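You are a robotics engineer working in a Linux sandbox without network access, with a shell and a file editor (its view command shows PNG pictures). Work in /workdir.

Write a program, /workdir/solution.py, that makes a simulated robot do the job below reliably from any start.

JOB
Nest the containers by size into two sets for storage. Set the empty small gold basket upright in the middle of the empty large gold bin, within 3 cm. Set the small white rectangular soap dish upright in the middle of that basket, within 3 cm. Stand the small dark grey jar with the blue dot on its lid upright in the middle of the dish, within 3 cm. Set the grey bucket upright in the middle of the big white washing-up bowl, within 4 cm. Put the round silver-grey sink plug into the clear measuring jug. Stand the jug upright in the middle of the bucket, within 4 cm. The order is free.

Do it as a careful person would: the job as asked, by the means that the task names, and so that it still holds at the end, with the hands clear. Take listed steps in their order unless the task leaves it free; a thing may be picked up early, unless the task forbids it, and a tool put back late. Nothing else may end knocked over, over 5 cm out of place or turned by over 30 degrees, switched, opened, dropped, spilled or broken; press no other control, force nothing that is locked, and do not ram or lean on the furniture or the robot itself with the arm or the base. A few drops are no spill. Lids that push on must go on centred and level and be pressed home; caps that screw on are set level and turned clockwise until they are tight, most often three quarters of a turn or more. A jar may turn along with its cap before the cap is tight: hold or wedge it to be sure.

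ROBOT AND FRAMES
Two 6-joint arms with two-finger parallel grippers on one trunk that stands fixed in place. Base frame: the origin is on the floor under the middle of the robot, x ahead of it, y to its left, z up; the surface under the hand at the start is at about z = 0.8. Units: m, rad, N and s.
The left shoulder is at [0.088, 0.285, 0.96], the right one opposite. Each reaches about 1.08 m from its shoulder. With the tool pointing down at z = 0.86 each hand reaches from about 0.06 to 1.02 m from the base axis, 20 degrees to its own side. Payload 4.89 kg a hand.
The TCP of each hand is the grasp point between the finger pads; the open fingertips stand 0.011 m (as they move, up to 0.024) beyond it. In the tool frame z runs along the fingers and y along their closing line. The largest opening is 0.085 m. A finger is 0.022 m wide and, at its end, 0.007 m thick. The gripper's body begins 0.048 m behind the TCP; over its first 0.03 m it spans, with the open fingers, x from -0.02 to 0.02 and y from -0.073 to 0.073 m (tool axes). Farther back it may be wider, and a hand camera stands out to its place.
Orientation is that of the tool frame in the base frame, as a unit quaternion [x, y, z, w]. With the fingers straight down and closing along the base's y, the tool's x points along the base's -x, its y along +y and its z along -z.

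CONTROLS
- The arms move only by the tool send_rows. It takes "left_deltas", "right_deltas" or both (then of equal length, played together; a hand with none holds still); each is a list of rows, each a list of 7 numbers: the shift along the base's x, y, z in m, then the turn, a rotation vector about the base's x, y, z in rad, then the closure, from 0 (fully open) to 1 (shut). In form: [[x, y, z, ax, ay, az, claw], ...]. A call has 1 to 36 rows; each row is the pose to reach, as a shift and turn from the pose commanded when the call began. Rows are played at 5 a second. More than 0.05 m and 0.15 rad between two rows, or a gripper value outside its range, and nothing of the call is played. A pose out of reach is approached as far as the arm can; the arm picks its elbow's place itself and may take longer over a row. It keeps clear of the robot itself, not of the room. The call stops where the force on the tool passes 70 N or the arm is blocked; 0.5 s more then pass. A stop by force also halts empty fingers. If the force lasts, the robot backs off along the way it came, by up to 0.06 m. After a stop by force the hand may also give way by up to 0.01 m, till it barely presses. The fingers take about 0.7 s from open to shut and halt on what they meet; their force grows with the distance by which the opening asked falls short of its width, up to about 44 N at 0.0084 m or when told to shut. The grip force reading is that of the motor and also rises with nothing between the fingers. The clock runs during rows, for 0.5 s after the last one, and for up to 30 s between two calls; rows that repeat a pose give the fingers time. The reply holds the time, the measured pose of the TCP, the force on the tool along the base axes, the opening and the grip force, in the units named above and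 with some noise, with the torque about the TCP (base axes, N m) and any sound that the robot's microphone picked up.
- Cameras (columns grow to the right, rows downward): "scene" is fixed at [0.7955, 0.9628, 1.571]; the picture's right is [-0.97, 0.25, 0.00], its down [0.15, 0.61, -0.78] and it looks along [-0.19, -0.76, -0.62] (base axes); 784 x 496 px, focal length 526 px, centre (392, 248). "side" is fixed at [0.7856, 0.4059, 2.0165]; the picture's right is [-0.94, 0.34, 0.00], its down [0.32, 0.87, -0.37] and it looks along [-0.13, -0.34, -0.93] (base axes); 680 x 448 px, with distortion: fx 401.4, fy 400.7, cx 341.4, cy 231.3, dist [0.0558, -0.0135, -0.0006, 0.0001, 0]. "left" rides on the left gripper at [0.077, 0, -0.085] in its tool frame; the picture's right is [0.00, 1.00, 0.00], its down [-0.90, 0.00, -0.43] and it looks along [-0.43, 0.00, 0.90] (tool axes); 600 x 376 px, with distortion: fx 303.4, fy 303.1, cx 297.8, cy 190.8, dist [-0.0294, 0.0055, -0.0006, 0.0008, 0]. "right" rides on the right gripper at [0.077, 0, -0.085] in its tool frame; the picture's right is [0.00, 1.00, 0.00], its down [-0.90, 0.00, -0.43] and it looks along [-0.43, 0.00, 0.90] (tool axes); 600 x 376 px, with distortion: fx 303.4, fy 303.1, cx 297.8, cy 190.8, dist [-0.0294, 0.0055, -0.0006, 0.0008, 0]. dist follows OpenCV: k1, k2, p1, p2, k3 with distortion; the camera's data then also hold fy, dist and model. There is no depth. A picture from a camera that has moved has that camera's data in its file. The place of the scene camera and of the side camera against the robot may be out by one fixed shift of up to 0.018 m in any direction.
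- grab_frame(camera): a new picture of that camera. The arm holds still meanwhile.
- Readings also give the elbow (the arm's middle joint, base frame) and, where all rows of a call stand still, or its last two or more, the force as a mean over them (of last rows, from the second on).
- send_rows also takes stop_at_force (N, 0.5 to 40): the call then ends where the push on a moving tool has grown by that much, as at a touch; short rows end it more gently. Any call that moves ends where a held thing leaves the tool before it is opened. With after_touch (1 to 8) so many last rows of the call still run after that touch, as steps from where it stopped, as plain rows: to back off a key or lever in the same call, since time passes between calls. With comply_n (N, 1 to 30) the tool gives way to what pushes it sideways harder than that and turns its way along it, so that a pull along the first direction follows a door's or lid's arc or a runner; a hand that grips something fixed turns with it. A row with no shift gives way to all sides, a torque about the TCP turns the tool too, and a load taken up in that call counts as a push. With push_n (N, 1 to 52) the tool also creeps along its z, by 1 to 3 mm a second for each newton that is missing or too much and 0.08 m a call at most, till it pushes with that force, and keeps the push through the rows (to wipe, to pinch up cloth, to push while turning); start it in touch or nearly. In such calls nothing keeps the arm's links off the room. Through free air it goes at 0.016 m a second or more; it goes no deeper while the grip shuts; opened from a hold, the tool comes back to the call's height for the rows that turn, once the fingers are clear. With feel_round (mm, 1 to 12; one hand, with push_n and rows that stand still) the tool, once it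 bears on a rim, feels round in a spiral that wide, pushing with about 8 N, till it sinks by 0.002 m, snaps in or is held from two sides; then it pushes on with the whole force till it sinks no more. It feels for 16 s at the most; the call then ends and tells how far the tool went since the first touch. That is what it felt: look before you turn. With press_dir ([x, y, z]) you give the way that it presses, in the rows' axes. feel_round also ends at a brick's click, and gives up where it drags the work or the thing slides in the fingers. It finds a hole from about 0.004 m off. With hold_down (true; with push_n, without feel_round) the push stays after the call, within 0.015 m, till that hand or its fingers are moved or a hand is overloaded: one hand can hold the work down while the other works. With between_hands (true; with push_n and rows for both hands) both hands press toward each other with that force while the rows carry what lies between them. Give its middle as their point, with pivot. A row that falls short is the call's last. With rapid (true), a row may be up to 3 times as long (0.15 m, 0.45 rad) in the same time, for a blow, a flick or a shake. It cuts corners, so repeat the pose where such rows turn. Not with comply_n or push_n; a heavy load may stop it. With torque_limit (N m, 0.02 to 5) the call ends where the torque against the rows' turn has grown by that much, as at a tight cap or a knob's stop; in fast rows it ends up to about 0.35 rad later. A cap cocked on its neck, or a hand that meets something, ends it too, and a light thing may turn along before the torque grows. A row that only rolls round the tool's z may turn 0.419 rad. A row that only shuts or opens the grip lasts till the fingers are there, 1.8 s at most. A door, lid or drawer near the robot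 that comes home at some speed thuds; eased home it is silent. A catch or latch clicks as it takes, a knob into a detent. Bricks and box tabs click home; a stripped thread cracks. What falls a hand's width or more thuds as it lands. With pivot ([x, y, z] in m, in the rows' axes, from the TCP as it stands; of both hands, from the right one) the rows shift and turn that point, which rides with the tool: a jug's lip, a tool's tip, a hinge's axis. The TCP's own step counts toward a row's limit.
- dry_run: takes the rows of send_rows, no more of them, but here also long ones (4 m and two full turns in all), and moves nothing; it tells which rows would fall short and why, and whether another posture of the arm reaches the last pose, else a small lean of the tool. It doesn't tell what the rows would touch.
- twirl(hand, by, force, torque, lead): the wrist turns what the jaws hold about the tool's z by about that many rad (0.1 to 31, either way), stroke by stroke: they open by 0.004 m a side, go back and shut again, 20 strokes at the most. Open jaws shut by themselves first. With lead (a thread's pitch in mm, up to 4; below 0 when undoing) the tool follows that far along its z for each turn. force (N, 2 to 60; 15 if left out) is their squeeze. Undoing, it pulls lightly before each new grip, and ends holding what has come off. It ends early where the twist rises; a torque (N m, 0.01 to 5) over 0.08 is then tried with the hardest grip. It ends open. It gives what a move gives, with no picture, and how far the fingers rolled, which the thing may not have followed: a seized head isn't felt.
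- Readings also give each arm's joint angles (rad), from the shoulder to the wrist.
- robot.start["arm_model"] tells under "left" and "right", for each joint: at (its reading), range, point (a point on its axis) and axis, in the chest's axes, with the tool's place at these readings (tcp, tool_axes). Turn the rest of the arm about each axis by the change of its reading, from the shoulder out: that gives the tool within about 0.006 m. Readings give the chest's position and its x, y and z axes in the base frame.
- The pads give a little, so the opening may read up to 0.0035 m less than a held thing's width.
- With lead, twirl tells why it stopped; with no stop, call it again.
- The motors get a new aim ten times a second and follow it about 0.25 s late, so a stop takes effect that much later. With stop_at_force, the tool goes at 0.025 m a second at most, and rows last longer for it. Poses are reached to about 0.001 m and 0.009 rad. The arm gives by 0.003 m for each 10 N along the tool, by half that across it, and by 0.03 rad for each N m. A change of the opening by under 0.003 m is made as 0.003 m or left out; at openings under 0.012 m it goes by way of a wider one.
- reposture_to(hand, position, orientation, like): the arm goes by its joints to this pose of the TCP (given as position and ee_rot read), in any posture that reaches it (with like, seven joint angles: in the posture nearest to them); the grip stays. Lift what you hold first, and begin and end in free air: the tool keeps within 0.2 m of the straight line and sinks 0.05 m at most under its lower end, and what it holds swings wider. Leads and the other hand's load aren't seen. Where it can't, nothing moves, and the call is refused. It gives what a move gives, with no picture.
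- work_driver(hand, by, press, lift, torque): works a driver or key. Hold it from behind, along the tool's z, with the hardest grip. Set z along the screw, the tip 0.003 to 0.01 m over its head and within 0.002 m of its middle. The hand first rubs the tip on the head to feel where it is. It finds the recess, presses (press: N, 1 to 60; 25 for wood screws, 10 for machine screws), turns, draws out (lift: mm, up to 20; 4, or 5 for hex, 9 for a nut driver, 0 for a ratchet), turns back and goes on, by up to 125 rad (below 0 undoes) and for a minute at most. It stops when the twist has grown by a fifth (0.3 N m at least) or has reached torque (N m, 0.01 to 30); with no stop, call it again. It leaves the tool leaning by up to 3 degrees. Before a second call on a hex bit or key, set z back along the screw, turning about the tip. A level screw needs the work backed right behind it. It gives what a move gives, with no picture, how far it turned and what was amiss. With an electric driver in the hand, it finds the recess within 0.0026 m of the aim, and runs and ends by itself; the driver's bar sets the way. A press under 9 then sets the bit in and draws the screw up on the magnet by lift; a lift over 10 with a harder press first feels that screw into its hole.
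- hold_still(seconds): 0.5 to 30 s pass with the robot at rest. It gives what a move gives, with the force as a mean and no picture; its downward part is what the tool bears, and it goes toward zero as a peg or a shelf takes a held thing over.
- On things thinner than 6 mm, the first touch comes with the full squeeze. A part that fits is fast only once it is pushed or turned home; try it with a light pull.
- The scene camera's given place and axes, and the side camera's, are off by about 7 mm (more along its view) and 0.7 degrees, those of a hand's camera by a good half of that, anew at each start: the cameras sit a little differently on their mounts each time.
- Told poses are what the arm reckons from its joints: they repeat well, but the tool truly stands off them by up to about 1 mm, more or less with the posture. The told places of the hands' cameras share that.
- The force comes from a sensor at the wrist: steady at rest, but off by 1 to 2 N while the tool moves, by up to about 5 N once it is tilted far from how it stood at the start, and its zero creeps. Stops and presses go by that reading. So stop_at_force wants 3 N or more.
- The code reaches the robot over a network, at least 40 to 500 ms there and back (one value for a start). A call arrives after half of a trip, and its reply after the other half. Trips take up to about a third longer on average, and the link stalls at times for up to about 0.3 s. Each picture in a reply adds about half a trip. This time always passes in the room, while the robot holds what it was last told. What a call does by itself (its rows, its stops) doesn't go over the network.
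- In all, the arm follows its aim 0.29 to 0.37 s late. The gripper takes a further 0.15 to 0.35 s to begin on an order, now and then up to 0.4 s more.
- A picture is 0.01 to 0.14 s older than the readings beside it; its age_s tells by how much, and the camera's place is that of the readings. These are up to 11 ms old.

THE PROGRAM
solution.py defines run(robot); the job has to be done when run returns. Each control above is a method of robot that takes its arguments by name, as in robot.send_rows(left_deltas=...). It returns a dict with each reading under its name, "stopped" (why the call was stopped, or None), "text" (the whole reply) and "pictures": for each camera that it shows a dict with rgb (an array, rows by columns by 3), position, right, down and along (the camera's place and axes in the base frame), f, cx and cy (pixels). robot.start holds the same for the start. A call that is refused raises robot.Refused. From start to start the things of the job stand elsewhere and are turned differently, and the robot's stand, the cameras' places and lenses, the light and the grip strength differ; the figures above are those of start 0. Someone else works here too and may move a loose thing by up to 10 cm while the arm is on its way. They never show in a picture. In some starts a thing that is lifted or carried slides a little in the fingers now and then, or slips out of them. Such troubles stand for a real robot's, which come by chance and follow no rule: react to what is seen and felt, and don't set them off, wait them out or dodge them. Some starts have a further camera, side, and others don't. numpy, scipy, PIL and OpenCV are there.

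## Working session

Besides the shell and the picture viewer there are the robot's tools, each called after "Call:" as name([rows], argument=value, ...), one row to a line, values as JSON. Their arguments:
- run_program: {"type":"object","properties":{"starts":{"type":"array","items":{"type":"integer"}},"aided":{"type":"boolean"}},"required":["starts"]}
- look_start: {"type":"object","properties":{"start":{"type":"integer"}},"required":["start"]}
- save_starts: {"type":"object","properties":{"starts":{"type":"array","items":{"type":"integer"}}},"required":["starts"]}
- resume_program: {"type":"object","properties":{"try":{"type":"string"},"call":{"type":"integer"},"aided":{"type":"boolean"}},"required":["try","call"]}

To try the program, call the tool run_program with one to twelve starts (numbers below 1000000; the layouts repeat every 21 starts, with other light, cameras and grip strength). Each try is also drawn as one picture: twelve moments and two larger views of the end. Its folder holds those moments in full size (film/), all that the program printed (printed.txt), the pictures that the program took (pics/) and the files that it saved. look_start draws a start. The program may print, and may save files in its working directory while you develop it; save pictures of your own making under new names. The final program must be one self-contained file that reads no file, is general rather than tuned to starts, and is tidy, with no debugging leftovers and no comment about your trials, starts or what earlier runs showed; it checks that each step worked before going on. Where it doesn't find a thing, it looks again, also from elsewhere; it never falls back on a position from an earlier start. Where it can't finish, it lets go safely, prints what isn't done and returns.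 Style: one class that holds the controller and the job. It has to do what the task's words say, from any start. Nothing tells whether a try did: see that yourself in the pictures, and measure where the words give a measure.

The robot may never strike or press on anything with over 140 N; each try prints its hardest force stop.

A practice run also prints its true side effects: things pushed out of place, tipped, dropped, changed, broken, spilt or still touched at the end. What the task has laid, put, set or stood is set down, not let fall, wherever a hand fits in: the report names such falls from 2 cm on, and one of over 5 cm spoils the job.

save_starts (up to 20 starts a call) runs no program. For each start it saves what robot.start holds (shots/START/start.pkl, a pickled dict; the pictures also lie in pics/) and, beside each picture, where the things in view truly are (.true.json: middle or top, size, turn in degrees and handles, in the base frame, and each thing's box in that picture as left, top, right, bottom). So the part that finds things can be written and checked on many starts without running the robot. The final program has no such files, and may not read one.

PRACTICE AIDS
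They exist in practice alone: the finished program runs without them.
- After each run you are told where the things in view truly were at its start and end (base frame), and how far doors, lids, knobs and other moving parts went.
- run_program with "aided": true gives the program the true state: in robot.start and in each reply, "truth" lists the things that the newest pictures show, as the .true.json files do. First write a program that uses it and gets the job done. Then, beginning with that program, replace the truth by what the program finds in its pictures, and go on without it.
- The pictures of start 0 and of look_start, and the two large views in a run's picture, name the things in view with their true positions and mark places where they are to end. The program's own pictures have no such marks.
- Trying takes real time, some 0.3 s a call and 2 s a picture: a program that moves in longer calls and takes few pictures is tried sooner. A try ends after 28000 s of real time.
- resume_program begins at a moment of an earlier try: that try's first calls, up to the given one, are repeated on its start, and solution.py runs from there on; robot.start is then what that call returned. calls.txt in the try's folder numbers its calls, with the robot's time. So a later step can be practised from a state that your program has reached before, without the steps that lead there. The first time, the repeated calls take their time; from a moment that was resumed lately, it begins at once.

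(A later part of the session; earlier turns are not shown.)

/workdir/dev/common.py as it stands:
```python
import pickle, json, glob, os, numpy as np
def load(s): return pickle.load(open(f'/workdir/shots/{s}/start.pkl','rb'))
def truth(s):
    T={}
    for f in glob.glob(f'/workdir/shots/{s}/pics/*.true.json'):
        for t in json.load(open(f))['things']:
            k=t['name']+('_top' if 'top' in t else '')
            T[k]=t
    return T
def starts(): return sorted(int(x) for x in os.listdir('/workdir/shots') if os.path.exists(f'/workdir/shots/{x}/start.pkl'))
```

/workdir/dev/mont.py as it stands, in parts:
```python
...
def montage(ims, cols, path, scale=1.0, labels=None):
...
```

```bash
cd /workdir; for r in runs/009* runs/010*; do grep -v "^right t\|^(np\|^left t" $r/printed.txt | cut -c1-110; done; cd dev; python3 -c "
from common import *; from mont import *
S=sum([pickle.load(open(f,'rb')) for f in sorted(glob.glob('../runs/009*/shots.pkl')+glob.glob('../runs/010*/shots.pkl'))],[])
S=[s for s in S if s['cam']=='right']
montage([s['rgb'] for s in S],4,'../view/a.png',scale=0.7,labels=list(range(len(S))))
"
```

```text
   TRUE bucket ([0.97, -0.08, 0.932], -90.0, 0, [0.8, 1.065])
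===== 17 0.6 0.15 0.13 1.04
reach (np.float64(0.03932072942764786), np.float64(0.14683425812199435), np.float64(0.02423316301255543))
None
   weigh [-0.1, 0.1, 0.3] [0.04, -0.02, -0.09] 0.0605 0.0
   weigh [-1.2, 1.3, 0.2] [0.7, 0.1, 0.0] 0.01 42.7
   TRUE bucket ([0.97, -0.078, 0.933], -90.0, 0, [0.8, 1.065])
   weigh [0.1, 0.1, -4.0] [-0.42, -0.24, -0.09] 0.0089 44.4
   TRUE bucket ([0.96, -0.087, 0.983], -89.0, 4, [0.838, 1.128])
   weigh [-0.7, 0.1, -3.9] [-0.43, -0.33, -0.1] 0.0089 43.7
   TRUE bucket ([0.961, -0.087, 0.983], -89.0, 4, [0.838, 1.129])
   weigh [-0.1, 0.5, -3.1] [-0.18, -0.14, -0.09] 0.0089 43.7
   TRUE bucket ([0.97, -0.084, 0.932], -89.0, 0, [0.8, 1.065])
===== 17 0.6 0.15 0.129 1.032
reach (np.float64(0.03955859006715001), np.float64(0.16709909905999235), np.float64(0.018753987234387398))
None
   weigh [-0.5, 0.1, 0.5] [0.03, -0.06, -0.1] 0.0608 0.1
   weigh [-0.2, -1.3, 0.1] [-0.69, -0.13, -0.05] 0.0167 43.4
   TRUE bucket ([0.968, -0.08, 0.933], -88.0, 0, [0.8, 1.066])
   weigh [0.0, -0.1, -4.3] [-0.48, -0.25, -0.08] 0.014 43.3
   TRUE bucket ([0.967, -0.065, 1.009], -93.0, 8, [0.855, 1.163])
   weigh [-0.2, 0.3, -4.0] [-0.55, -0.26, -0.12] 0.014 43.0
   TRUE bucket ([0.967, -0.065, 1.01], -93.0, 8, [0.856, 1.164])
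   weigh [-0.1, 0.3, -3.8] [-0.55, -0.23, -0.09] 0.014 43.3
   TRUE bucket ([0.982, -0.069, 0.932], -98.0, 0, [0.8, 1.065])
===== 17 0.6 0.28 0.131 1.045
reach (np.float64(0.04835930634661656), np.float64(-0.04625856048473051), np.float64(0.022732586248857906))
None
   weigh [-0.4, 0.2, 0.3] [0.04, -0.03, -0.12] 0.0599 0.0
   weigh [-0.2, 0.1, 0.3] [-0.36, -0.14, -0.12] 0.0092 43.9
   TRUE bucket ([0.978, -0.068, 0.933], -96.0, 1, [0.799, 1.067])
   weigh [-0.2, 0.0, -4.3] [-0.46, -0.25, -0.11] 0.0092 43.8
   TRUE bucket ([0.967, -0.066, 0.995], -96.0, 1, [0.859, 1.13])
   weigh [-0.2, 0.1, -4.1] [-0.48, -0.21, -0.08] 0.0092 43.8
   TRUE bucket ([0.968, -0.066, 0.995], -96.0, 1, [0.86, 1.131])
   weigh [0.9, -0.8, 2.6] [-0.39, -0.23, -0.08] 0.0092 44.1
   TRUE bucket ([0.978, -0.067, 0.932], -97.0, 0, [0.8, 1.065])
===== 17 0.6 0.13 0.128 1.025
reach (np.float64(0.051828521569620034), np.float64(0.02017867186235664), np.float64(0.062075875664801605))
stopped in row 4 (right hand): the force on the tool changed by as much as was asked; the commanded pose now l
   weigh [-0.8, -0.9, 2.2] [0.1, 0.03, -0.07] 0.0605 0.1
   weigh [-0.4, -1.7, 0.7] [-0.64, 0.13, 0.0] 0.0151 43.5
   TRUE bucket ([0.973, -0.062, 0.934], -93.0, 1, [0.799, 1.068])
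   weigh [0.2, -0.5, -4.0] [-0.46, -0.13, -0.04] 0.0143 43.8
   TRUE bucket ([0.971, -0.055, 0.994], -95.0, 4, [0.852, 1.136])
   weigh [0.0, 0.0, -3.7] [-0.52, -0.14, -0.08] 0.0143 43.4
   TRUE bucket ([0.971, -0.055, 0.994], -95.0, 4, [0.852, 1.136])
   weigh [0.5, -0.7, -2.3] [-0.53, -0.14, -0.04] 0.0143 44.1
   TRUE bucket ([0.988, -0.055, 0.932], -100.0, 0, [0.8, 1.065])
   TRUE bucket ([0.941, -0.125, 0.932], -3.0, 0, [0.8, 1.065])
===== 163 0.0 0.15 0.13 1.045
reach (np.float64(0.053791118292908724), np.float64(0.9336506118290644), np.float64(0.293488517139441))
None
   weigh [0.1, -0.1, 0.7] [0.0, 0.05, -0.01] 0.0605 0.1
   weigh [0.0, 0.0, 0.4] [-0.06, -0.06, 0.07] 0.0092 28.7
   TRUE bucket ([0.941, -0.133, 0.933], -7.0, 0, [0.8, 1.065])
   weigh [0.2, 0.0, -4.2] [0.25, 0.48, -0.01] 0.0085 28.5
   TRUE bucket ([0.919, -0.127, 0.979], -7.0, 6, [0.827, 1.131])
   weigh [0.1, -0.1, -4.0] [0.26, 0.47, -0.02] 0.0085 28.8
   TRUE bucket ([0.919, -0.127, 0.979], -7.0, 6, [0.828, 1.131])
   weigh [0.4, 0.6, 2.2] [-0.18, -0.12, 0.06] 0.0092 28.0
   TRUE bucket ([0.94, -0.133, 0.932], -7.0, 0, [0.8, 1.065])
===== 163 0.0 0.15 0.129 1.035
reach (np.float64(0.05312558000563228), np.float64(0.8627438313909735), np.float64(0.294757015394279))
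None
   weigh [0.8, -0.2, 0.4] [0.0, 0.12, -0.02] 0.06 0.0
   weigh [0.7, 0.2, 0.8] [0.13, 0.32, 0.01] 0.0076 27.9
   TRUE bucket ([0.939, -0.141, 0.933], -10.0, 0, [0.8, 1.066])
   weigh [0.4, 0.0, -4.4] [0.29, 0.52, -0.03] 0.0076 28.1
   TRUE bucket ([0.929, -0.141, 0.994], -11.0, 1, [0.859, 1.128])
   weigh [0.1, -0.3, -3.7] [0.33, 0.5, -0.02] 0.0076 27.6
   TRUE bucket ([0.93, -0.141, 0.995], -11.0, 1, [0.859, 1.13])
   weigh [-0.4, 0.0, 3.0] [0.28, 0.52, -0.03] 0.0076 28.1
   TRUE bucket ([0.939, -0.14, 0.932], -10.0, 0, [0.8, 1.065])
===== 163 0.0 0.15 0.128 1.027
reach (np.float64(0.052938849463228466), np.float64(0.8113281800855405), np.float64(0.2938694099509721))
None
   weigh [0.1, -0.3, 0.6] [0.03, 0.04, -0.01] 0.06 0.0
   weigh [0.0, -0.6, 0.6] [0.28, 0.68, -0.04] 0.0168 28.4
   TRUE bucket ([0.943, -0.151, 0.935], -13.0, 1, [0.798, 1.071])
   weigh [0.3, -0.3, -4.2] [0.38, 0.53, -0.01] 0.0156 28.4
   TRUE bucket ([0.937, -0.152, 1.002], -13.0, 4, [0.858, 1.147])
   weigh [0.5, -0.4, -3.9] [0.36, 0.53, -0.01] 0.0237 25.8
   TRUE bucket ([0.923, -0.143, 0.975], -13.0, 6, [0.823, 1.127])
   weigh [1.0, -0.1, -2.0] [0.16, 0.42, 0.02] 0.0076 27.8
   TRUE bucket ([0.943, -0.143, 0.932], -12.0, 0, [0.8, 1.065])
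===== 135 0.3 0.15 0.128 1.03
reach (np.float64(0.049420209342386556), np.float64(0.29239858862623824), np.float64(0.3165994962386977))
None
   weigh [-0.1, -0.4, 0.2] [0.02, -0.02, -0.01] 0.0596 0.0
   weigh [-0.6, -0.5, 0.3] [0.48, 0.34, -0.03] 0.0147 29.1
   TRUE bucket ([0.951, -0.145, 0.933], -9.0, 0, [0.799, 1.067])
   weigh [0.4, -0.5, -4.2] [0.58, 0.36, -0.01] 0.0147 28.8
   TRUE bucket ([0.943, -0.147, 0.996], -9.0, 2, [0.858, 1.135])
   weigh [-0.4, -0.7, -3.9] [0.59, 0.25, 0.0] 0.0147 29.0
   TRUE bucket ([0.943, -0.146, 0.997], -9.0, 2, [0.858, 1.136])
   weigh [-0.4, 0.1, 3.3] [0.47, 0.17, -0.01] 0.0145 28.9
   TRUE bucket ([0.955, -0.145, 0.932], -8.0, 0, [0.8, 1.065])grep: runs/010*/printed.txt: No such file or directory
```

```bash
cd /workdir; ls; ls dev runs shots; cat dev/base.py; cat dev/geo.py; cat dev/common.py dev/mont.py
```

```text
dev
pics
runs
shots
solution.py
start0
view
dev:
base.py
calib.py
common.py
geo.py
meas.py
mont.py
s0cal.pkl

runs:
003_start0
004_start0
005_start0
006_start0
007_start0
008_start0
009_start0
009_start2

shots:
0
1
10
11
12
13
14
15
16
17
19
2
20
21
22
23
24
25
26
27
28
29
3
30
31
32
33
34
35
36
37
38
4
5
6
7
8
9
import time, pickle
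import numpy as np
from scipy.spatial.transform import Rotation as Rot

def tool_rot(yaw=0.0, lean=0.0):
    """fingers down; yaw about z; lean>0 tips the fingers towards the yaw heading (camera behind)"""
    return Rot.from_euler('z', yaw) * Rot.from_euler('y', -lean) * Rot.from_quat([0, 1, 0, 0])

class Base:
    def __init__(s, robot):
        s.r = robot; s.last = robot.start
        s.p = {h: np.array(robot.start[h + '_position']) for h in ('left', 'right')}
        s.R = {h: Rot.from_quat(robot.start[h + '_ee_rot']) for h in ('left', 'right')}
        s.c = {h: 0.0 if robot.start[h + '_width'] > 0.08 else 1.0 for h in ('left', 'right')}
        s.shots = []
    def rows(s, h, p, R, c, step, turn):
        d = np.array(p) - s.p[h]; rv = (R * s.R[h].inv()).as_rotvec()
        n = int(max(1, np.ceil(np.linalg.norm(d) / step), np.ceil(np.linalg.norm(rv) / turn)))
        return d, rv, n
    def go(s, h, p=None, R=None, c=None, step=0.045, turn=0.14, hold=0, **kw):
        p = s.p[h] if p is None else np.array(p, float); R = s.R[h] if R is None else R; c = s.c[h] if c is None else c
        d, rv, n = s.rows(h, p, R, c, step, turn)
        if n + hold > 36:
            s.go(h, s.p[h] + d / 2, Rot.from_rotvec(rv / 2) * s.R[h], c, step, turn, **kw)
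            if s.last['stopped']: return s.last
            return s.go(h, p, R, c, step, turn, hold, **kw)
        rows = [list(d * k / n) + list(rv * k / n) + [c] for k in list(range(1, n + 1)) + [n] * hold]
        o = s.r.send_rows(**{h + '_deltas': [[float(x) for x in r] for r in rows]}, **kw); s.last = o
        s.c[h] = c
        err = np.linalg.norm(np.array(o[h + '_position']) - p)
        if o['stopped'] or err > 0.01:
            s.p[h] = np.array(o[h + '_position']); s.R[h] = Rot.from_quat(o[h + '_ee_rot'])
        else:
            s.p[h] = p; s.R[h] = R
        print(h, 't', o['time_s'], 'to', np.round(p, 3), 'at', o[h + '_position'], 'F', o[h + '_ft_force'], 'M', o[h + '_moment'], 'w', o[h + '_width'], o[h + '_grasp_force'], 'stop', o['stopped'], list(o['pictures']))
        return o
    def shot(s, cam, tag=''):
        o = s.r.grab_frame(camera=cam)
        pic = dict(o['pictures'][cam]); pic['tag'] = tag; pic['cam'] = cam; pic['truth'] = o.get('truth')
        for k in o:
            if k.startswith(('left', 'right')): pic['r_' + k] = o[k]
        s.shots.append(pic); return pic
    def dump(s, name='shots.pkl'):
        pickle.dump(s.shots, open(name, 'wb'))
    def tr(s, cam='side', names=()):
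        o = s.shot(cam); T = {t['name']: t for t in o['truth'] if 'centre' in t}
        for n in names:
            t = T.get(n); print('   TRUE', n, t and (t['centre'], t.get('yaw'), t.get('tilt'), t.get('foot_top_z')))
        return T
    def weigh(s, h):
        o = s.r.hold_still(seconds=0.6); print('   weigh', o[h + '_ft_force'], o[h + '_moment'], o[h + '_width'], o[h + '_grasp_force']); return o
    def grip(s, h, c):
        return s.go(h, c=c, hold=1)
def op(w): return 1 - w / 0.085
def trot(yaw, lean=0, roll=0): return Rot.from_euler('z', yaw) * Rot.from_euler('x', roll) * Rot.from_euler('y', -lean) * Rot.from_quat([0, 1, 0, 0])
V = lambda *a: np.array(a, float)
def arm_state(h, p, R):
    """spare reach (m) and wrist angle, relative to the arm's plane"""
    side = 1 if h == 'left' else -1
    M = R.as_matrix(); z = M[:, 2]
    w = np.array(p) - 0.2421 * z - [0.06, 0.42 * side, 0.96]
    head = np.arctan2(w[1], w[0]) + side * np.arcsin(0.1271 / np.hypot(w[0], w[1]))
    n = np.array([-np.sin(head), np.cos(head), 0]); out = np.array([np.cos(head), np.sin(head), 0])
    a5 = np.cross(z, n); a5 /= np.linalg.norm(a5)
    w1 = w - 0.1 * a5
    return 0.817 - np.hypot(w1 @ out, w1[2]), np.arctan2(-(a5 @ M[:, 1]), -(a5 @ M[:, 0])), head
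import numpy as np, cv2
def proj(p, X):
    X=np.asarray(X,float)-p['position']
    z=X@p['along']; x=X@p['right']/z; y=X@p['down']/z
    if 'dist' in p:
        k1,k2,p1,p2,k3=p['dist']; r2=x*x+y*y; g=1+r2*(k1+r2*(k2+r2*k3))
        x,y=x*g+2*p1*x*y+p2*(r2+2*x*x), y*g+p1*(r2+2*y*y)+2*p2*x*y
    return np.stack([p['cx']+p['f']*x,p['cy']+p.get('fy',p['f'])*y],-1)
def ray(p,uv):
    K=np.array([[p['f'],0,p['cx']],[0,p.get('fy',p['f']),p['cy']],[0,0,1]])
    xy=cv2.undistortPoints(np.array(uv,float).reshape(-1,1,2),K,np.array(p.get('dist',np.zeros(5)),float)).reshape(-1,2)
    return xy[:,:1]*p['right']+xy[:,1:]*p['down']+p['along']
def onplane(p,uv,z,ax=2):
    r=ray(p,uv); return p['position']+r*((z-p['position'][ax])/r[:,ax])[:,None]
def tri(obs):
    A=np.zeros((3,3));b=np.zeros(3)
    for p,uv in obs:
        r=ray(p,uv)[0]; r/=np.linalg.norm(r); M=np.eye(3)-np.outer(r,r); A+=M; b+=M@p['position']
    return np.linalg.solve(A,b)
def ortho(p,x0,x1,y0,y1,z,res=0.001):
    xs=np.arange(x0,x1,res); ys=np.arange(y0,y1,res)
    G=np.stack([*np.meshgrid(xs,ys,indexing='ij'),np.full((len(xs),len(ys)),z)],-1)
    uv=proj(p,G).astype(np.float32)
    return cv2.remap(p['rgb'],uv[...,0],uv[...,1],cv2.INTER_CUBIC)
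import pickle, json, glob, os, numpy as np
def load(s): return pickle.load(open(f'/workdir/shots/{s}/start.pkl','rb'))
def truth(s):
    T={}
    for f in glob.glob(f'/workdir/shots/{s}/pics/*.true.json'):
        for t in json.load(open(f))['things']:
            k=t['name']+('_top' if 'top' in t else '')
            T[k]=t
    return T
def starts(): return sorted(int(x) for x in os.listdir('/workdir/shots') if os.path.exists(f'/workdir/shots/{x}/start.pkl'))
import cv2, numpy as np
def montage(ims, cols, path, scale=1.0, labels=None):
    h=max(i.shape[0] for i in ims); w=max(i.shape[1] for i in ims)
    rows=(len(ims)+cols-1)//cols
    M=np.zeros((rows*h,cols*w,3),np.uint8)
    for k,i in enumerate(ims):
        i=np.ascontiguousarray(i).copy()
        if i.ndim==2: i=np.dstack([i]*3)
        if labels: cv2.putText(i,str(labels[k]),(5,22),0,0.7,(255,0,255),2)
        M[k//cols*h:k//cols*h+i.shape[0],k%cols*w:k%cols*w+i.shape[1]]=i
    if scale!=1: M=cv2.resize(M,None,fx=scale,fy=scale,interpolation=cv2.INTER_AREA if scale<1 else cv2.INTER_CUBIC)
    cv2.imwrite(path,M[...,::-1])
```

```bash
cd /workdir; cat dev/calib.py; cat dev/meas.py; cat solution.py | tail -60; ls shots/0 shots/0/pics; cat shots/0/pics/000_scene.true.json | head -80
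```

```text
import numpy as np, cv2
from scipy.spatial.transform import Rotation as Rot
from scipy.optimize import least_squares
from geo import *
def corrected(p,c):
    A=np.stack([p['right'],p['down'],p['along']],1)
    B=A@Rot.from_rotvec(c[3:6]).as_matrix()
    q=dict(p); q['position']=p['position']+A@c[:3]; q['right'],q['down'],q['along']=B.T
    return q
def fingermask(p):
    m=np.ones(p['rgb'].shape[:2],np.uint8)*255
    cv2.fillPoly(m,[np.array([[0,330],[100,300],[150,240],[200,240],[200,320],[150,376],[0,376]]),np.array([[600,330],[500,300],[450,240],[395,240],[395,320],[450,376],[600,376]])],0)
    m[:3]=0;m[-3:]=0;m[:,:3]=0;m[:,-3:]=0
    return m
def matches(S,box,res=0.001):
    O=[];M=[]
    for p in S:
        g=cv2.cvtColor(ortho(p,*box,0.8,res),cv2.COLOR_RGB2GRAY).astype(np.float32)
        g=np.log(g+20); g=cv2.GaussianBlur(g,(0,0),1.0)-cv2.GaussianBlur(g,(0,0),5)
        q=dict(p); q['rgb']=fingermask(p); m=ortho(q,*box,0.8,res)>250
        O.append(g); M.append(cv2.erode(m.astype(np.uint8),np.ones((41,41)),borderValue=0))
    out=[]
    h,s=20,18
    for i in range(len(S)):
        for j in range(i+1,len(S)):
            m=M[i]&M[j]; m[:h+s]=0;m[-h-s:]=0;m[:,:h+s]=0;m[:,-h-s:]=0
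            pts=cv2.goodFeaturesToTrack(np.clip(O[i],-.05,.05),80,0.001,20,mask=m,blockSize=21)
            if pts is None: continue
            for u,v in pts.reshape(-1,2).astype(int):
                c=cv2.matchTemplate(O[j][v-h-s:v+h+s+1,u-h-s:u+h+s+1],O[i][v-h:v+h+1,u-h:u+h+1],cv2.TM_CCOEFF_NORMED)
                _,b,_,(x,y)=cv2.minMaxLoc(c)
                if b<0.75 or not(0<x<2*s and 0<y<2*s): continue
                dx=(c[y,x-1]-c[y,x+1])/(2*(c[y,x-1]-2*b+c[y,x+1])); dy=(c[y-1,x]-c[y+1,x])/(2*(c[y-1,x]-2*b+c[y+1,x]))
                A=[box[0]+v*res,box[2]+u*res,0.8]; B=[box[0]+(v+y-s+dy)*res,box[2]+(u+x-s+dx)*res,0.8]
                out.append((i,j,*proj(S[i],A),*proj(S[j],B)))
    return np.array(out)
def calib(S,box):
    m=matches(S,box)
    def res(c):
        Q=[corrected(p,c) for p in S]; A=np.zeros((len(m),3));B=A.copy()
        for k,q in enumerate(Q):
            a=m[:,0]==k;b=m[:,1]==k
            if a.any():A[a]=onplane(q,m[a,2:4],0.8+c[6])
            if b.any():B[b]=onplane(q,m[b,4:6],0.8+c[6])
        return np.r_[(A-B)[:,:2].ravel()*1000,c[:3]/0.01,c[3:6]/0.02,c[6]/0.005]
    c=np.zeros(7)
    for fs in (5,2,0.7): c=least_squares(res,c,loss='cauchy',f_scale=fs,x_scale=0.001).x
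    r=np.abs(res(c)[:-7]); print(len(m),'median',np.median(np.abs(res(c*0)[:-7])),np.median(r),np.round(c[:3]*1000,1),np.round(np.degrees(c[3:6]),2),c[6])
    return c
if __name__=='__main__':
    import pickle
    S=pickle.load(open('../runs/004_start0/shots.pkl','rb'))
    L=S[:15];R=S[15:]
    cl=calib(L,(0.3,1.0,-0.05,0.7)); cr=calib(R,(0.3,1.1,-0.55,0.2))
    calib([L[0],L[3],L[6],L[7]],(0.3,1.0,-0.05,0.7))
    pickle.dump([corrected(p,cl) for p in L]+[corrected(p,cr) for p in R],open('s0cal.pkl','wb'))
from common import *; from mont import *; from geo import *
S=pickle.load(open('s0cal.pkl','rb'))
def grid(im,x0,y0,res,cx,cy,step=0.05):
    im=im.copy()
    for k in range(-8,9):
        u=int(round((cy+k*step-y0)/res)); v=int(round((cx+k*step-x0)/res))
        for j in range(-8,9):
            v=int(round((cx+j*step-x0)/res)); cv2.circle(im,(u,v),1,(255,0,0),-1)
    return im
def stack(ids,c,hx,hy,z,res):
    box=(c[0]-hx,c[0]+hx,c[1]-hy,c[1]+hy)
    return [ortho(S[i],*box,z,res) for i in ids],box
def rgbmix(ims):
    g=[cv2.cvtColor(i,cv2.COLOR_RGB2GRAY).astype(np.float32) for i in ims]
    g=[np.clip(128+6*(cv2.GaussianBlur(a,(0,0),0.8)-cv2.GaussianBlur(a,(0,0),4)),0,255) for a in g]
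    return np.dstack(g).astype(np.uint8)
from calib import fingermask
def rrect(a,b,r,n=200):
    # half sizes a (x), b (y), corner radius r -> points, normals
    th=np.linspace(0,2*np.pi,2000,endpoint=False)
    P=[];N=[]
    L=[2*(b-r),np.pi*r/2,2*(a-r),np.pi*r/2]*2; tot=sum(L)
    for s in (np.arange(n)+.5)*tot/n:
        k=0
        while s>L[k]: s-=L[k];k+=1
        q=k//2; ang=q*np.pi/2+(s/r if k%2 else 0)
        cs=np.array([[1,1],[-1,1],[-1,-1],[1,-1]])[q]*[a-r,b-r]
        nn=np.array([np.cos(ang),np.sin(ang)]); t=np.array([-nn[1],nn[0]])
        P.append(cs+r*nn+(0 if k%2 else t*(s-L[k])));N.append(nn)
    return np.array(P),np.array(N)
def section(ids,c,yaw,a,b,r,ds,zs,sel=None):
    P,N=rrect(a,b,r); R=np.array([[np.cos(yaw),-np.sin(yaw)],[np.sin(yaw),np.cos(yaw)]])
    if sel is not None: k=sel(P,N); P=P[k];N=N[k]
    P=P@R.T+c;N=N@R.T
    acc=np.zeros((len(zs),len(ds)));cnt=acc+1e-9
    for i in ids:
        p=S[i]; g=np.log(p['rgb'].astype(np.float32).mean(2)+15); fm=fingermask(p)
        for k,z in enumerate(zs):
            X=np.concatenate([P[:,None]+N[:,None]*ds[None,:,None],np.full((len(P),len(ds),1),z)],-1)
            uv=proj(p,X).astype(np.float32)
            v=cv2.remap(g,uv[...,0],uv[...,1],cv2.INTER_CUBIC); m=(cv2.remap(fm,uv[...,0],uv[...,1],cv2.INTER_NEAREST)>0)&((X-p['position'])@p['along']>0.03)
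            px=np.linalg.norm(np.gradient(uv,axis=1),axis=-1)+1e-6
            d=np.abs(np.gradient(v,axis=1))/px
            acc[k]+=(np.minimum(d,0.06)*m).sum(0);cnt[k]+=m.sum(0)
    return acc/cnt
def show(A,ds,zs,a,title):
    A=(A-A.min())/(A.max()-A.min()); im=cv2.applyColorMap((A*255).astype(np.uint8),cv2.COLORMAP_VIRIDIS)[::-1,:,::-1]
    im=cv2.resize(im,(400,400),interpolation=cv2.INTER_LINEAR)
    for d in np.arange(np.ceil((a+ds[0])*200)/200,a+ds[-1],0.005):
        u=int((d-a-ds[0])/(ds[-1]-ds[0])*399); cv2.line(im,(u,392),(u,399),(255,255,255),1); cv2.putText(im,'%d'%round(d*1000),(u-10,388),0,0.35,(255,255,255))
    for z in np.arange(np.ceil(zs[0]*200)/200,zs[-1],0.005):
        v=int(399-(z-zs[0])/(zs[-1]-zs[0])*399); cv2.line(im,(0,v),(8,v),(255,255,255),1); cv2.putText(im,'%d'%round(z*1000),(10,v+4),0,0.35,(255,255,255))
    cv2.putText(im,title,(120,15),0,0.5,(255,255,255)); return im
        else:
            s.p[h] = p; s.R[h] = R
        print(h, 't', o['time_s'], 'to', np.round(p, 3), 'at', o[h + '_position'], 'F', o[h + '_ft_force'], 'M', o[h + '_moment'], 'w', o[h + '_width'], o[h + '_grasp_force'], 'stop', o['stopped'], list(o['pictures']))
        return o
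    def shot(s, cam, tag=''):
        o = s.r.grab_frame(camera=cam)
        pic = dict(o['pictures'][cam]); pic['tag'] = tag; pic['cam'] = cam; pic['truth'] = o.get('truth')
        for k in o:
            if k.startswith(('left', 'right')): pic['r_' + k] = o[k]
        s.shots.append(pic); return pic
    def dump(s, name='shots.pkl'):
        pickle.dump(s.shots, open(name, 'wb'))
    def tr(s, cam='side', names=()):
        o = s.shot(cam); T = {t['name']: t for t in o['truth'] if 'centre' in t}
        for n in names:
            t = T.get(n); print('   TRUE', n, t and (t['centre'], t.get('yaw'), t.get('tilt'), t.get('foot_top_z')))
        return T
    def weigh(s, h):
        o = s.r.hold_still(seconds=0.6); print('   weigh', o[h + '_ft_force'], o[h + '_moment'], o[h + '_width'], o[h + '_grasp_force']); return o
    def grip(s, h, c):
        return s.go(h, c=c, hold=1)
def op(w): return 1 - w / 0.085
def trot(yaw, lean=0, roll=0): return Rot.from_euler('z', yaw) * Rot.from_euler('x', roll) * Rot.from_euler('y', -lean) * Rot.from_quat([0, 1, 0, 0])
V = lambda *a: np.array(a, float)
def arm_state(h, p, R):
    """spare reach (m) and wrist angle, relative to the arm's plane"""
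    side = 1 if h == 'left' else -1
    M = R.as_matrix(); z = M[:, 2]
    w = np.array(p) - 0.2421 * z - [0.06, 0.42 * side, 0.96]
    head = np.arctan2(w[1], w[0]) + side * np.arcsin(0.1271 / np.hypot(w[0], w[1]))
    n = np.array([-np.sin(head), np.cos(head), 0]); out = np.array([np.cos(head), np.sin(head), 0])
    a5 = np.cross(z, n); a5 /= np.linalg.norm(a5)
    w1 = w - 0.1 * a5
    return 0.817 - np.hypot(w1 @ out, w1[2]), np.arctan2(-(a5 @ M[:, 1]), -(a5 @ M[:, 0])), head

def run(robot):
    b = Base(robot); h = 'right'; names = ['bucket']
    b.go('left', [0.45, 0.5, 1.25], tool_rot(0, 0))
    T = b.tr('side', names); c = V(*T['bucket']['centre'][:2]); y0 = T['bucket']['yaw']
    if y0 < -80 and y0 > -100: tests = ((17, 0.6, 0.15, 0.130, 1.04), (17, 0.6, 0.15, 0.129, 1.032), (17, 0.6, 0.28, 0.131, 1.045), (17, 0.6, 0.13, 0.128, 1.025))
    else: tests = ((163, 0.0, 0.15, 0.130, 1.045), (163, 0.0, 0.15, 0.129, 1.035), (163, 0.0, 0.15, 0.128, 1.027), (135, 0.3, 0.15, 0.128, 1.03))
    for azd, lean, roll, rad, z in tests:
        az = np.radians(azd + y0); print('=====', azd, lean, roll, rad, z)
        R = trot(az + np.pi / 2, lean, roll)
        if azd > 90: R = trot(az - np.pi / 2, lean, -roll)
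        u = R.apply([0, 0, 1])
        g = V(*(c + rad * V(np.cos(az), np.sin(az))), z)
        print('reach', arm_state(h, g, R))
        b.go(h, g - 0.08 * u + [0, 0, 0.02], R, op(0.06))
        b.go(h, g - 0.02 * u, step=0.02)
        b.go(h, g, step=0.005, stop_at_force=6); print(b.last['stopped']); b.weigh(h)
        b.grip(h, 1); b.weigh(h); b.tr('side', names)
        b.go(h, g + [-0.01, 0, 0.06], step=0.01); b.weigh(h); b.tr('side', names)
        b.go(h, g + [-0.05, 0, 0.11], step=0.03); b.go(h, g + [-0.01, 0, 0.06], step=0.03)
        robot.hold_still(seconds=10); b.weigh(h); b.tr('side', names); b.shot('right')
        b.go(h, g + [0, 0, 0.025], step=0.01)
        b.go(h, g + [0, 0, -0.003], step=0.004, stop_at_force=8); b.weigh(h)
        b.grip(h, op(0.05)); b.go(h, g - 0.08 * u + [0, 0, 0.02], step=0.02)
        T = b.tr('side', names); c = V(*T['bucket']['centre'][:2]); y0 = T['bucket']['yaw']
    b.dump()
shots/0:
pics
start.pkl

shots/0/pics:
000_left.json
000_left.png
000_left.true.json
000_right.json
000_right.png
000_right.true.json
000_scene.json
000_scene.png
000_scene.true.json
000_side.json
000_side.png
000_side.true.json
{"time_s": 0.0, "things": [{"name": "tape basket", "centre": [0.467, 0.532, 0.859], "size": [0.186, 0.245, 0.118], "yaw": -90.0, "tilt": 0, "foot_top_z": [0.8, 0.918], "handles": [[0.345, 0.532, 0.907], [0.59, 0.532, 0.907]], "box": [432, 323, 627, 486]}, {"name": "party goods bin", "top": [1.05, 0.23, 0.803], "size": [0.246, 0.279], "yaw": -91.0}, {"name": "soap dish", "centre": [0.381, 0.178, 0.81], "size": [0.125, 0.085, 0.02], "yaw": -90.0, "tilt": 0, "foot_top_z": [0.8, 0.82], "box": [453, 249, 510, 297]}, {"name": "tape basket", "top": [0.467, 0.532, 0.803], "size": [0.157, 0.213], "yaw": -90.0}, {"name": "cleaning putty jar",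 "centre": [0.55, 0.28, 0.835], "size": [0.054, 0.054, 0.07], "yaw": -90.0, "tilt": 0, "foot_top_z": [0.8, 0.87], "box": [406, 306, 435, 333]}, {"name": "soap dish", "top": [0.381, 0.178, 0.805], "size": [0.115, 0.075], "yaw": -90.0}, {"name": "bucket", "centre": [0.97, -0.08, 0.932], "size": [0.28, 0.276, 0.265], "yaw": -90.0, "tilt": 0, "foot_top_z": [0.8, 1.065], "box": [91, 114, 247, 275]}, {"name": "basin", "top": [0.565, -0.184, 0.804], "size": [0.25, 0.21], "yaw": 179.0}, {"name": "plug", "centre": [0.786, -0.487, 0.813], "size": [0.068, 0.068, 0.027], "yaw": 134.0, "tilt": 0, "foot_top_z": [0.8, 0.827], "handles": [[0.786, -0.487, 0.822]], "box": [256, 144, 279, 159]}, {"name": "measuring jug", "centre": [0.685, 0.15, 0.872], "size": [0.173, 0.12, 0.145], "yaw": 0.0, "tilt": 0, "foot_top_z": [0.8, 0.945], "handles": [[0.765, 0.15, 0.88]], "box": [293, 218, 380, 307]}, {"name": "bucket", "top": [0.97, -0.08, 0.804], "size": [0.152, 0.152], "yaw": -90.0}, {"name": "cleaning putty jar lid", "centre": [0.55, 0.28, 0.869], "size": [0.058, 0.058, 0.013], "yaw": -90.0, "tilt": 0, "foot_top_z": [0.862, 0.875], "box": [406, 286, 437, 312]}, {"name": "washing up bowl", "centre": [0.565, -0.184, 0.875], "size": [0.36, 0.32, 0.15], "yaw": 179.0, "tilt": 0, "foot_top_z": [0.8, 0.95], "box": [283, 115, 441, 229]}, {"name": "bucket handle", "centre": [0.837, -0.08, 1.038], "handles": [[0.824, -0.08, 1.037]], "moves": "turns", "axis": [0.0, -1.0, 0.0], "pivot": [0.97, -0.08, 1.045], "now": 93.0, "shut_open": [93.0, -93.0], "box": [169, 134, 253, 191]}, {"name": "cleaning rag", "centre": [0.684, 0.321, 0.805], "corners": [[0.753, 0.252, 0.803], [0.744, 0.396, 0.801], [0.62, 0.388, 0.801], [0.63, 0.243, 0.801]], "top_z": 0.817, "own_corners": [[0.62, 0.388, 0.801], [0.619, 0.385,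 0.803], [0.616, 0.383, 0.805], [0.625, 0.389, 0.808]], "lies_open": 0.27, "box": [315, 313, 402, 392]}, {"name": "cleaning rag", "centre": [0.67, 0.576, 0.836], "corners": [[0.696, 0.499, 0.804], [0.7, 0.649, 0.806], [0.66, 0.65, 0.875], [0.66, 0.5, 0.873]], "top_z": 0.884, "own_corners": [[0.7, 0.649, 0.806], [0.696, 0.646, 0.805], [0.692, 0.646, 0.804], [0.682, 0.649, 0.804]], "lies_open": 0.11, "box": [390, 405, 424, 496]}]}
```

View /workdir/start0/pics/000_scene.png

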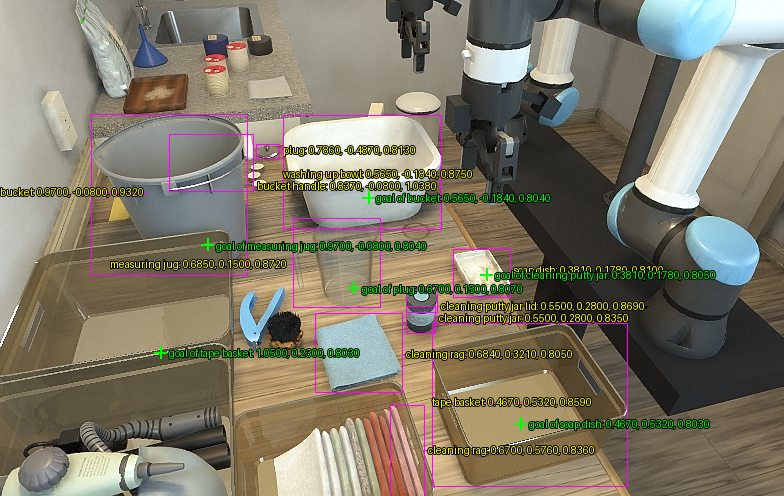

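```bash
cd /workdir/dev; cat > t1.py <<'E'
from common import *; from mont import *
ims=[];lab=[]
for s in starts()[:20]:
    st=load(s); ims.append(st['pictures']['scene']['rgb']); lab.append(s)
montage(ims,4,'../view/scenes.png',0.6,lab)
for s in starts():
    T=truth(s); st=load(s)
    def f(n):
        t=T.get(n)
        if not t: return '      -          '
        c=t.get('centre') or t.get('top'); return '%.3f %.3f %4d'%(c[0],c[1],t['yaw'])
    print(s,'|'.join(f(n) for n in ['tape basket','party goods bin_top','soap dish','cleaning putty jar','measuring jug','washing up bowl','bucket','plug']))
E
python t1.py
```

```text
0 0.467 0.532  -90|1.050 0.230  -91|0.381 0.178  -90|0.550 0.280  -90|0.685 0.150    0|0.565 -0.184  179|0.970 -0.080  -90|0.786 -0.487  134
1 0.405 0.341  -90|1.000 0.129  -91|0.450 0.042  -90|0.500 0.180  -90|0.609 0.045   10|0.509 -0.254 -179|0.920 -0.180  -90|0.716 -0.575  -97
2 0.484 0.436  -90|1.050 0.179  -91|0.392 0.209  -90|0.550 0.230  -90|0.685 0.100    0|0.558 -0.165  172|0.941 -0.125   -3|0.747 -0.491    4
3 0.503 0.438  -90|1.050 0.129  -91|0.478 0.060  -90|0.550 0.180  -90|0.654 -0.007 -176|0.549 -0.274 -175|0.970 -0.180  -90|0.752 -0.572  -34
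4 0.505 0.480  -90|1.050 0.180  -91|0.437 0.146  -90|0.550 0.230  -90|0.639 0.101    5|0.517 -0.187   86|0.970 -0.130  -90|0.572 -0.443   20
5 0.439 0.374  -90|1.000 0.130  -91|0.357 0.051  -90|0.500 0.180  -90|0.635 0.050    0|0.467 -0.244  176|0.920 -0.180  -90|0.503 -0.482  -84
6 0.467 0.343  -90|1.050 0.130  -91|0.428 0.051  -90|0.550 0.180  -90|0.685 0.050    0|0.577 -0.205 -178|0.931 -0.177 -177|0.791 -0.574   14
7 0.449 0.422  -90|1.000 0.129  -91|0.371 0.068  -90|0.500 0.180  -90|0.581 0.052  176|0.478 -0.215  179|0.920 -0.180  -90|0.774 -0.599  -22
8 0.394 0.420  -90|1.000 0.229  -91|0.412 0.217  -90|0.500 0.280  -90|0.635 0.150    0|0.539 -0.143   97|0.920 -0.080  -90|0.583 -0.484  102
9 0.423 0.475  -90|1.000 0.179  -91|0.400 0.067  -90|0.500 0.230  -90|0.561 0.054    1|0.449 -0.211 -170|0.920 -0.130  -90|0.528 -0.526 -102
10 0.343 0.428  -90|0.950 0.129  -91|0.314 0.049  -90|0.450 0.180  -90|0.585 0.050    0|0.423 -0.213   91|0.870 -0.180  -90|0.720 -0.579  -75
11 0.511 0.521  -90|1.050 0.180  -91|0.508 0.101  -90|0.550 0.230  -90|0.685 0.100    0|0.570 -0.180  -90|0.936 -0.136    3|0.821 -0.549  111
12 0.447 0.443  -90|1.000 0.130  -91|0.363 0.151  -90|0.500 0.180  -90|0.543 0.054  164|      -          |0.920 -0.180  -90|0.738 -0.586 -157
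13 0.488 0.394  -90|1.050 0.129  -91|0.412 0.155  -90|0.550 0.180  -90|0.685 0.050    0|0.522 -0.197    0|0.929 -0.183   -1|0.782 -0.572 -149
14 0.465 0.429  -90|1.050 0.129  -91|0.395 0.100  -90|0.550 0.180  -90|0.685 0.050    0|0.548 -0.254 -168|0.970 -0.180  -90|0.606 -0.593 -114
15 0.459 0.504  -90|1.000 0.179  -91|0.330 0.183  -90|0.500 0.230  -90|0.635 0.100    0|0.520 -0.180  -90|0.920 -0.130  -90|0.734 -0.545  -71
16 0.452 0.458  -90|1.000 0.130  -91|0.350 0.072  -90|0.500 0.180  -90|0.588 0.056  176|0.520 -0.230  -90|0.920 -0.180  -90|0.771 -0.597  -60
17 0.396 0.458  -90|1.000 0.129  -91|0.357 0.074  -90|0.500 0.180  -90|0.583 0.067    8|0.478 -0.250   -6|0.920 -0.180  -90|0.514 -0.509  -69
19 0.441 0.453  -90|1.000 0.229  -91|0.361 0.242  -90|0.500 0.280  -90|0.635 0.150    0|0.498 -0.130   85|0.920 -0.080  -90|0.519 -0.417  101
20 0.463 0.421  -90|1.000 0.129  -91|0.392 0.122  -90|0.500 0.180  -90|0.683 0.055    0|0.459 -0.211    5|0.920 -0.180  -90|0.709 -0.571  -21
21 0.467 0.532  -90|1.050 0.230  -91|0.381 0.178  -90|0.550 0.280  -90|0.685 0.150    0|0.565 -0.184  179|0.970 -0.080  -90|0.786 -0.487  134
22 0.405 0.341  -90|1.000 0.129  -91|0.450 0.042  -90|0.500 0.180  -90|0.609 0.045   10|0.509 -0.254 -179|0.920 -0.180  -90|0.716 -0.575  -97
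23 0.484 0.436  -90|1.050 0.180  -91|0.392 0.209  -90|0.550 0.230  -90|0.685 0.100    0|0.558 -0.165  172|0.941 -0.125   -3|0.747 -0.491    4
24 0.503 0.438  -90|1.050 0.130  -91|0.478 0.060  -90|0.550 0.180  -90|0.654 -0.007 -176|0.549 -0.274 -175|0.970 -0.180  -90|0.752 -0.572  -34
25 0.505 0.480  -90|1.050 0.180  -91|0.437 0.146  -90|0.550 0.230  -90|0.639 0.101    5|0.517 -0.187   86|0.970 -0.130  -90|0.572 -0.443   20
26 0.439 0.374  -90|1.000 0.129  -91|0.357 0.051  -90|0.500 0.180  -90|0.635 0.050    0|0.467 -0.244  176|0.920 -0.180  -90|0.503 -0.482  -84
27 0.467 0.343  -90|1.050 0.129  -91|0.428 0.051  -90|0.550 0.180  -90|0.685 0.050    0|0.577 -0.205 -178|0.931 -0.177 -177|0.791 -0.574   14
28 0.449 0.422  -90|1.000 0.129  -91|0.371 0.068  -90|0.500 0.180  -90|0.581 0.052  176|0.478 -0.215  179|0.920 -0.180  -90|0.774 -0.599  -22
29 0.394 0.420  -90|1.000 0.229  -91|0.412 0.217  -90|0.500 0.280  -90|0.635 0.150    0|0.539 -0.143   97|0.920 -0.080  -90|0.583 -0.484  102
30 0.423 0.475  -90|1.000 0.179  -91|0.400 0.067  -90|0.500 0.230  -90|0.561 0.054    1|0.449 -0.211 -170|0.920 -0.130  -90|0.528 -0.526 -102
31 0.343 0.428  -90|0.950 0.129  -91|0.314 0.049  -90|0.450 0.180  -90|0.585 0.050    0|0.423 -0.213   91|0.870 -0.180  -90|0.720 -0.579  -75
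32 0.511 0.521  -90|1.050 0.180  -91|0.508 0.101  -90|0.550 0.230  -90|0.685 0.100    0|0.570 -0.180  -90|0.936 -0.136    3|0.821 -0.549  111
33 0.447 0.443  -90|1.000 0.130  -91|0.363 0.151  -90|0.500 0.180  -90|0.543 0.054  164|0.555 -0.241  -92|0.920 -0.180  -90|0.738 -0.586 -157
34 0.488 0.394  -90|1.050 0.130  -91|0.412 0.155  -90|0.550 0.180  -90|0.685 0.050    0|0.522 -0.197    0|0.929 -0.183   -1|0.782 -0.572 -149
35 0.465 0.429  -90|1.050 0.129  -91|0.395 0.100  -90|0.550 0.180  -90|0.685 0.050    0|0.548 -0.254 -168|0.970 -0.180  -90|0.606 -0.593 -114
36 0.459 0.504  -90|1.000 0.180  -91|0.330 0.183  -90|0.500 0.230  -90|0.635 0.100    0|0.520 -0.180  -90|0.920 -0.130  -90|0.734 -0.545  -71
37 0.452 0.458  -90|1.000 0.130  -91|0.350 0.072  -90|0.500 0.180  -90|0.588 0.056  176|0.520 -0.230  -90|0.920 -0.180  -90|0.771 -0.597  -60
38 0.396 0.458  -90|1.000 0.129  -91|0.357 0.074  -90|0.500 0.180  -90|0.583 0.067    8|0.478 -0.250   -6|0.920 -0.180  -90|0.514 -0.509  -69
```

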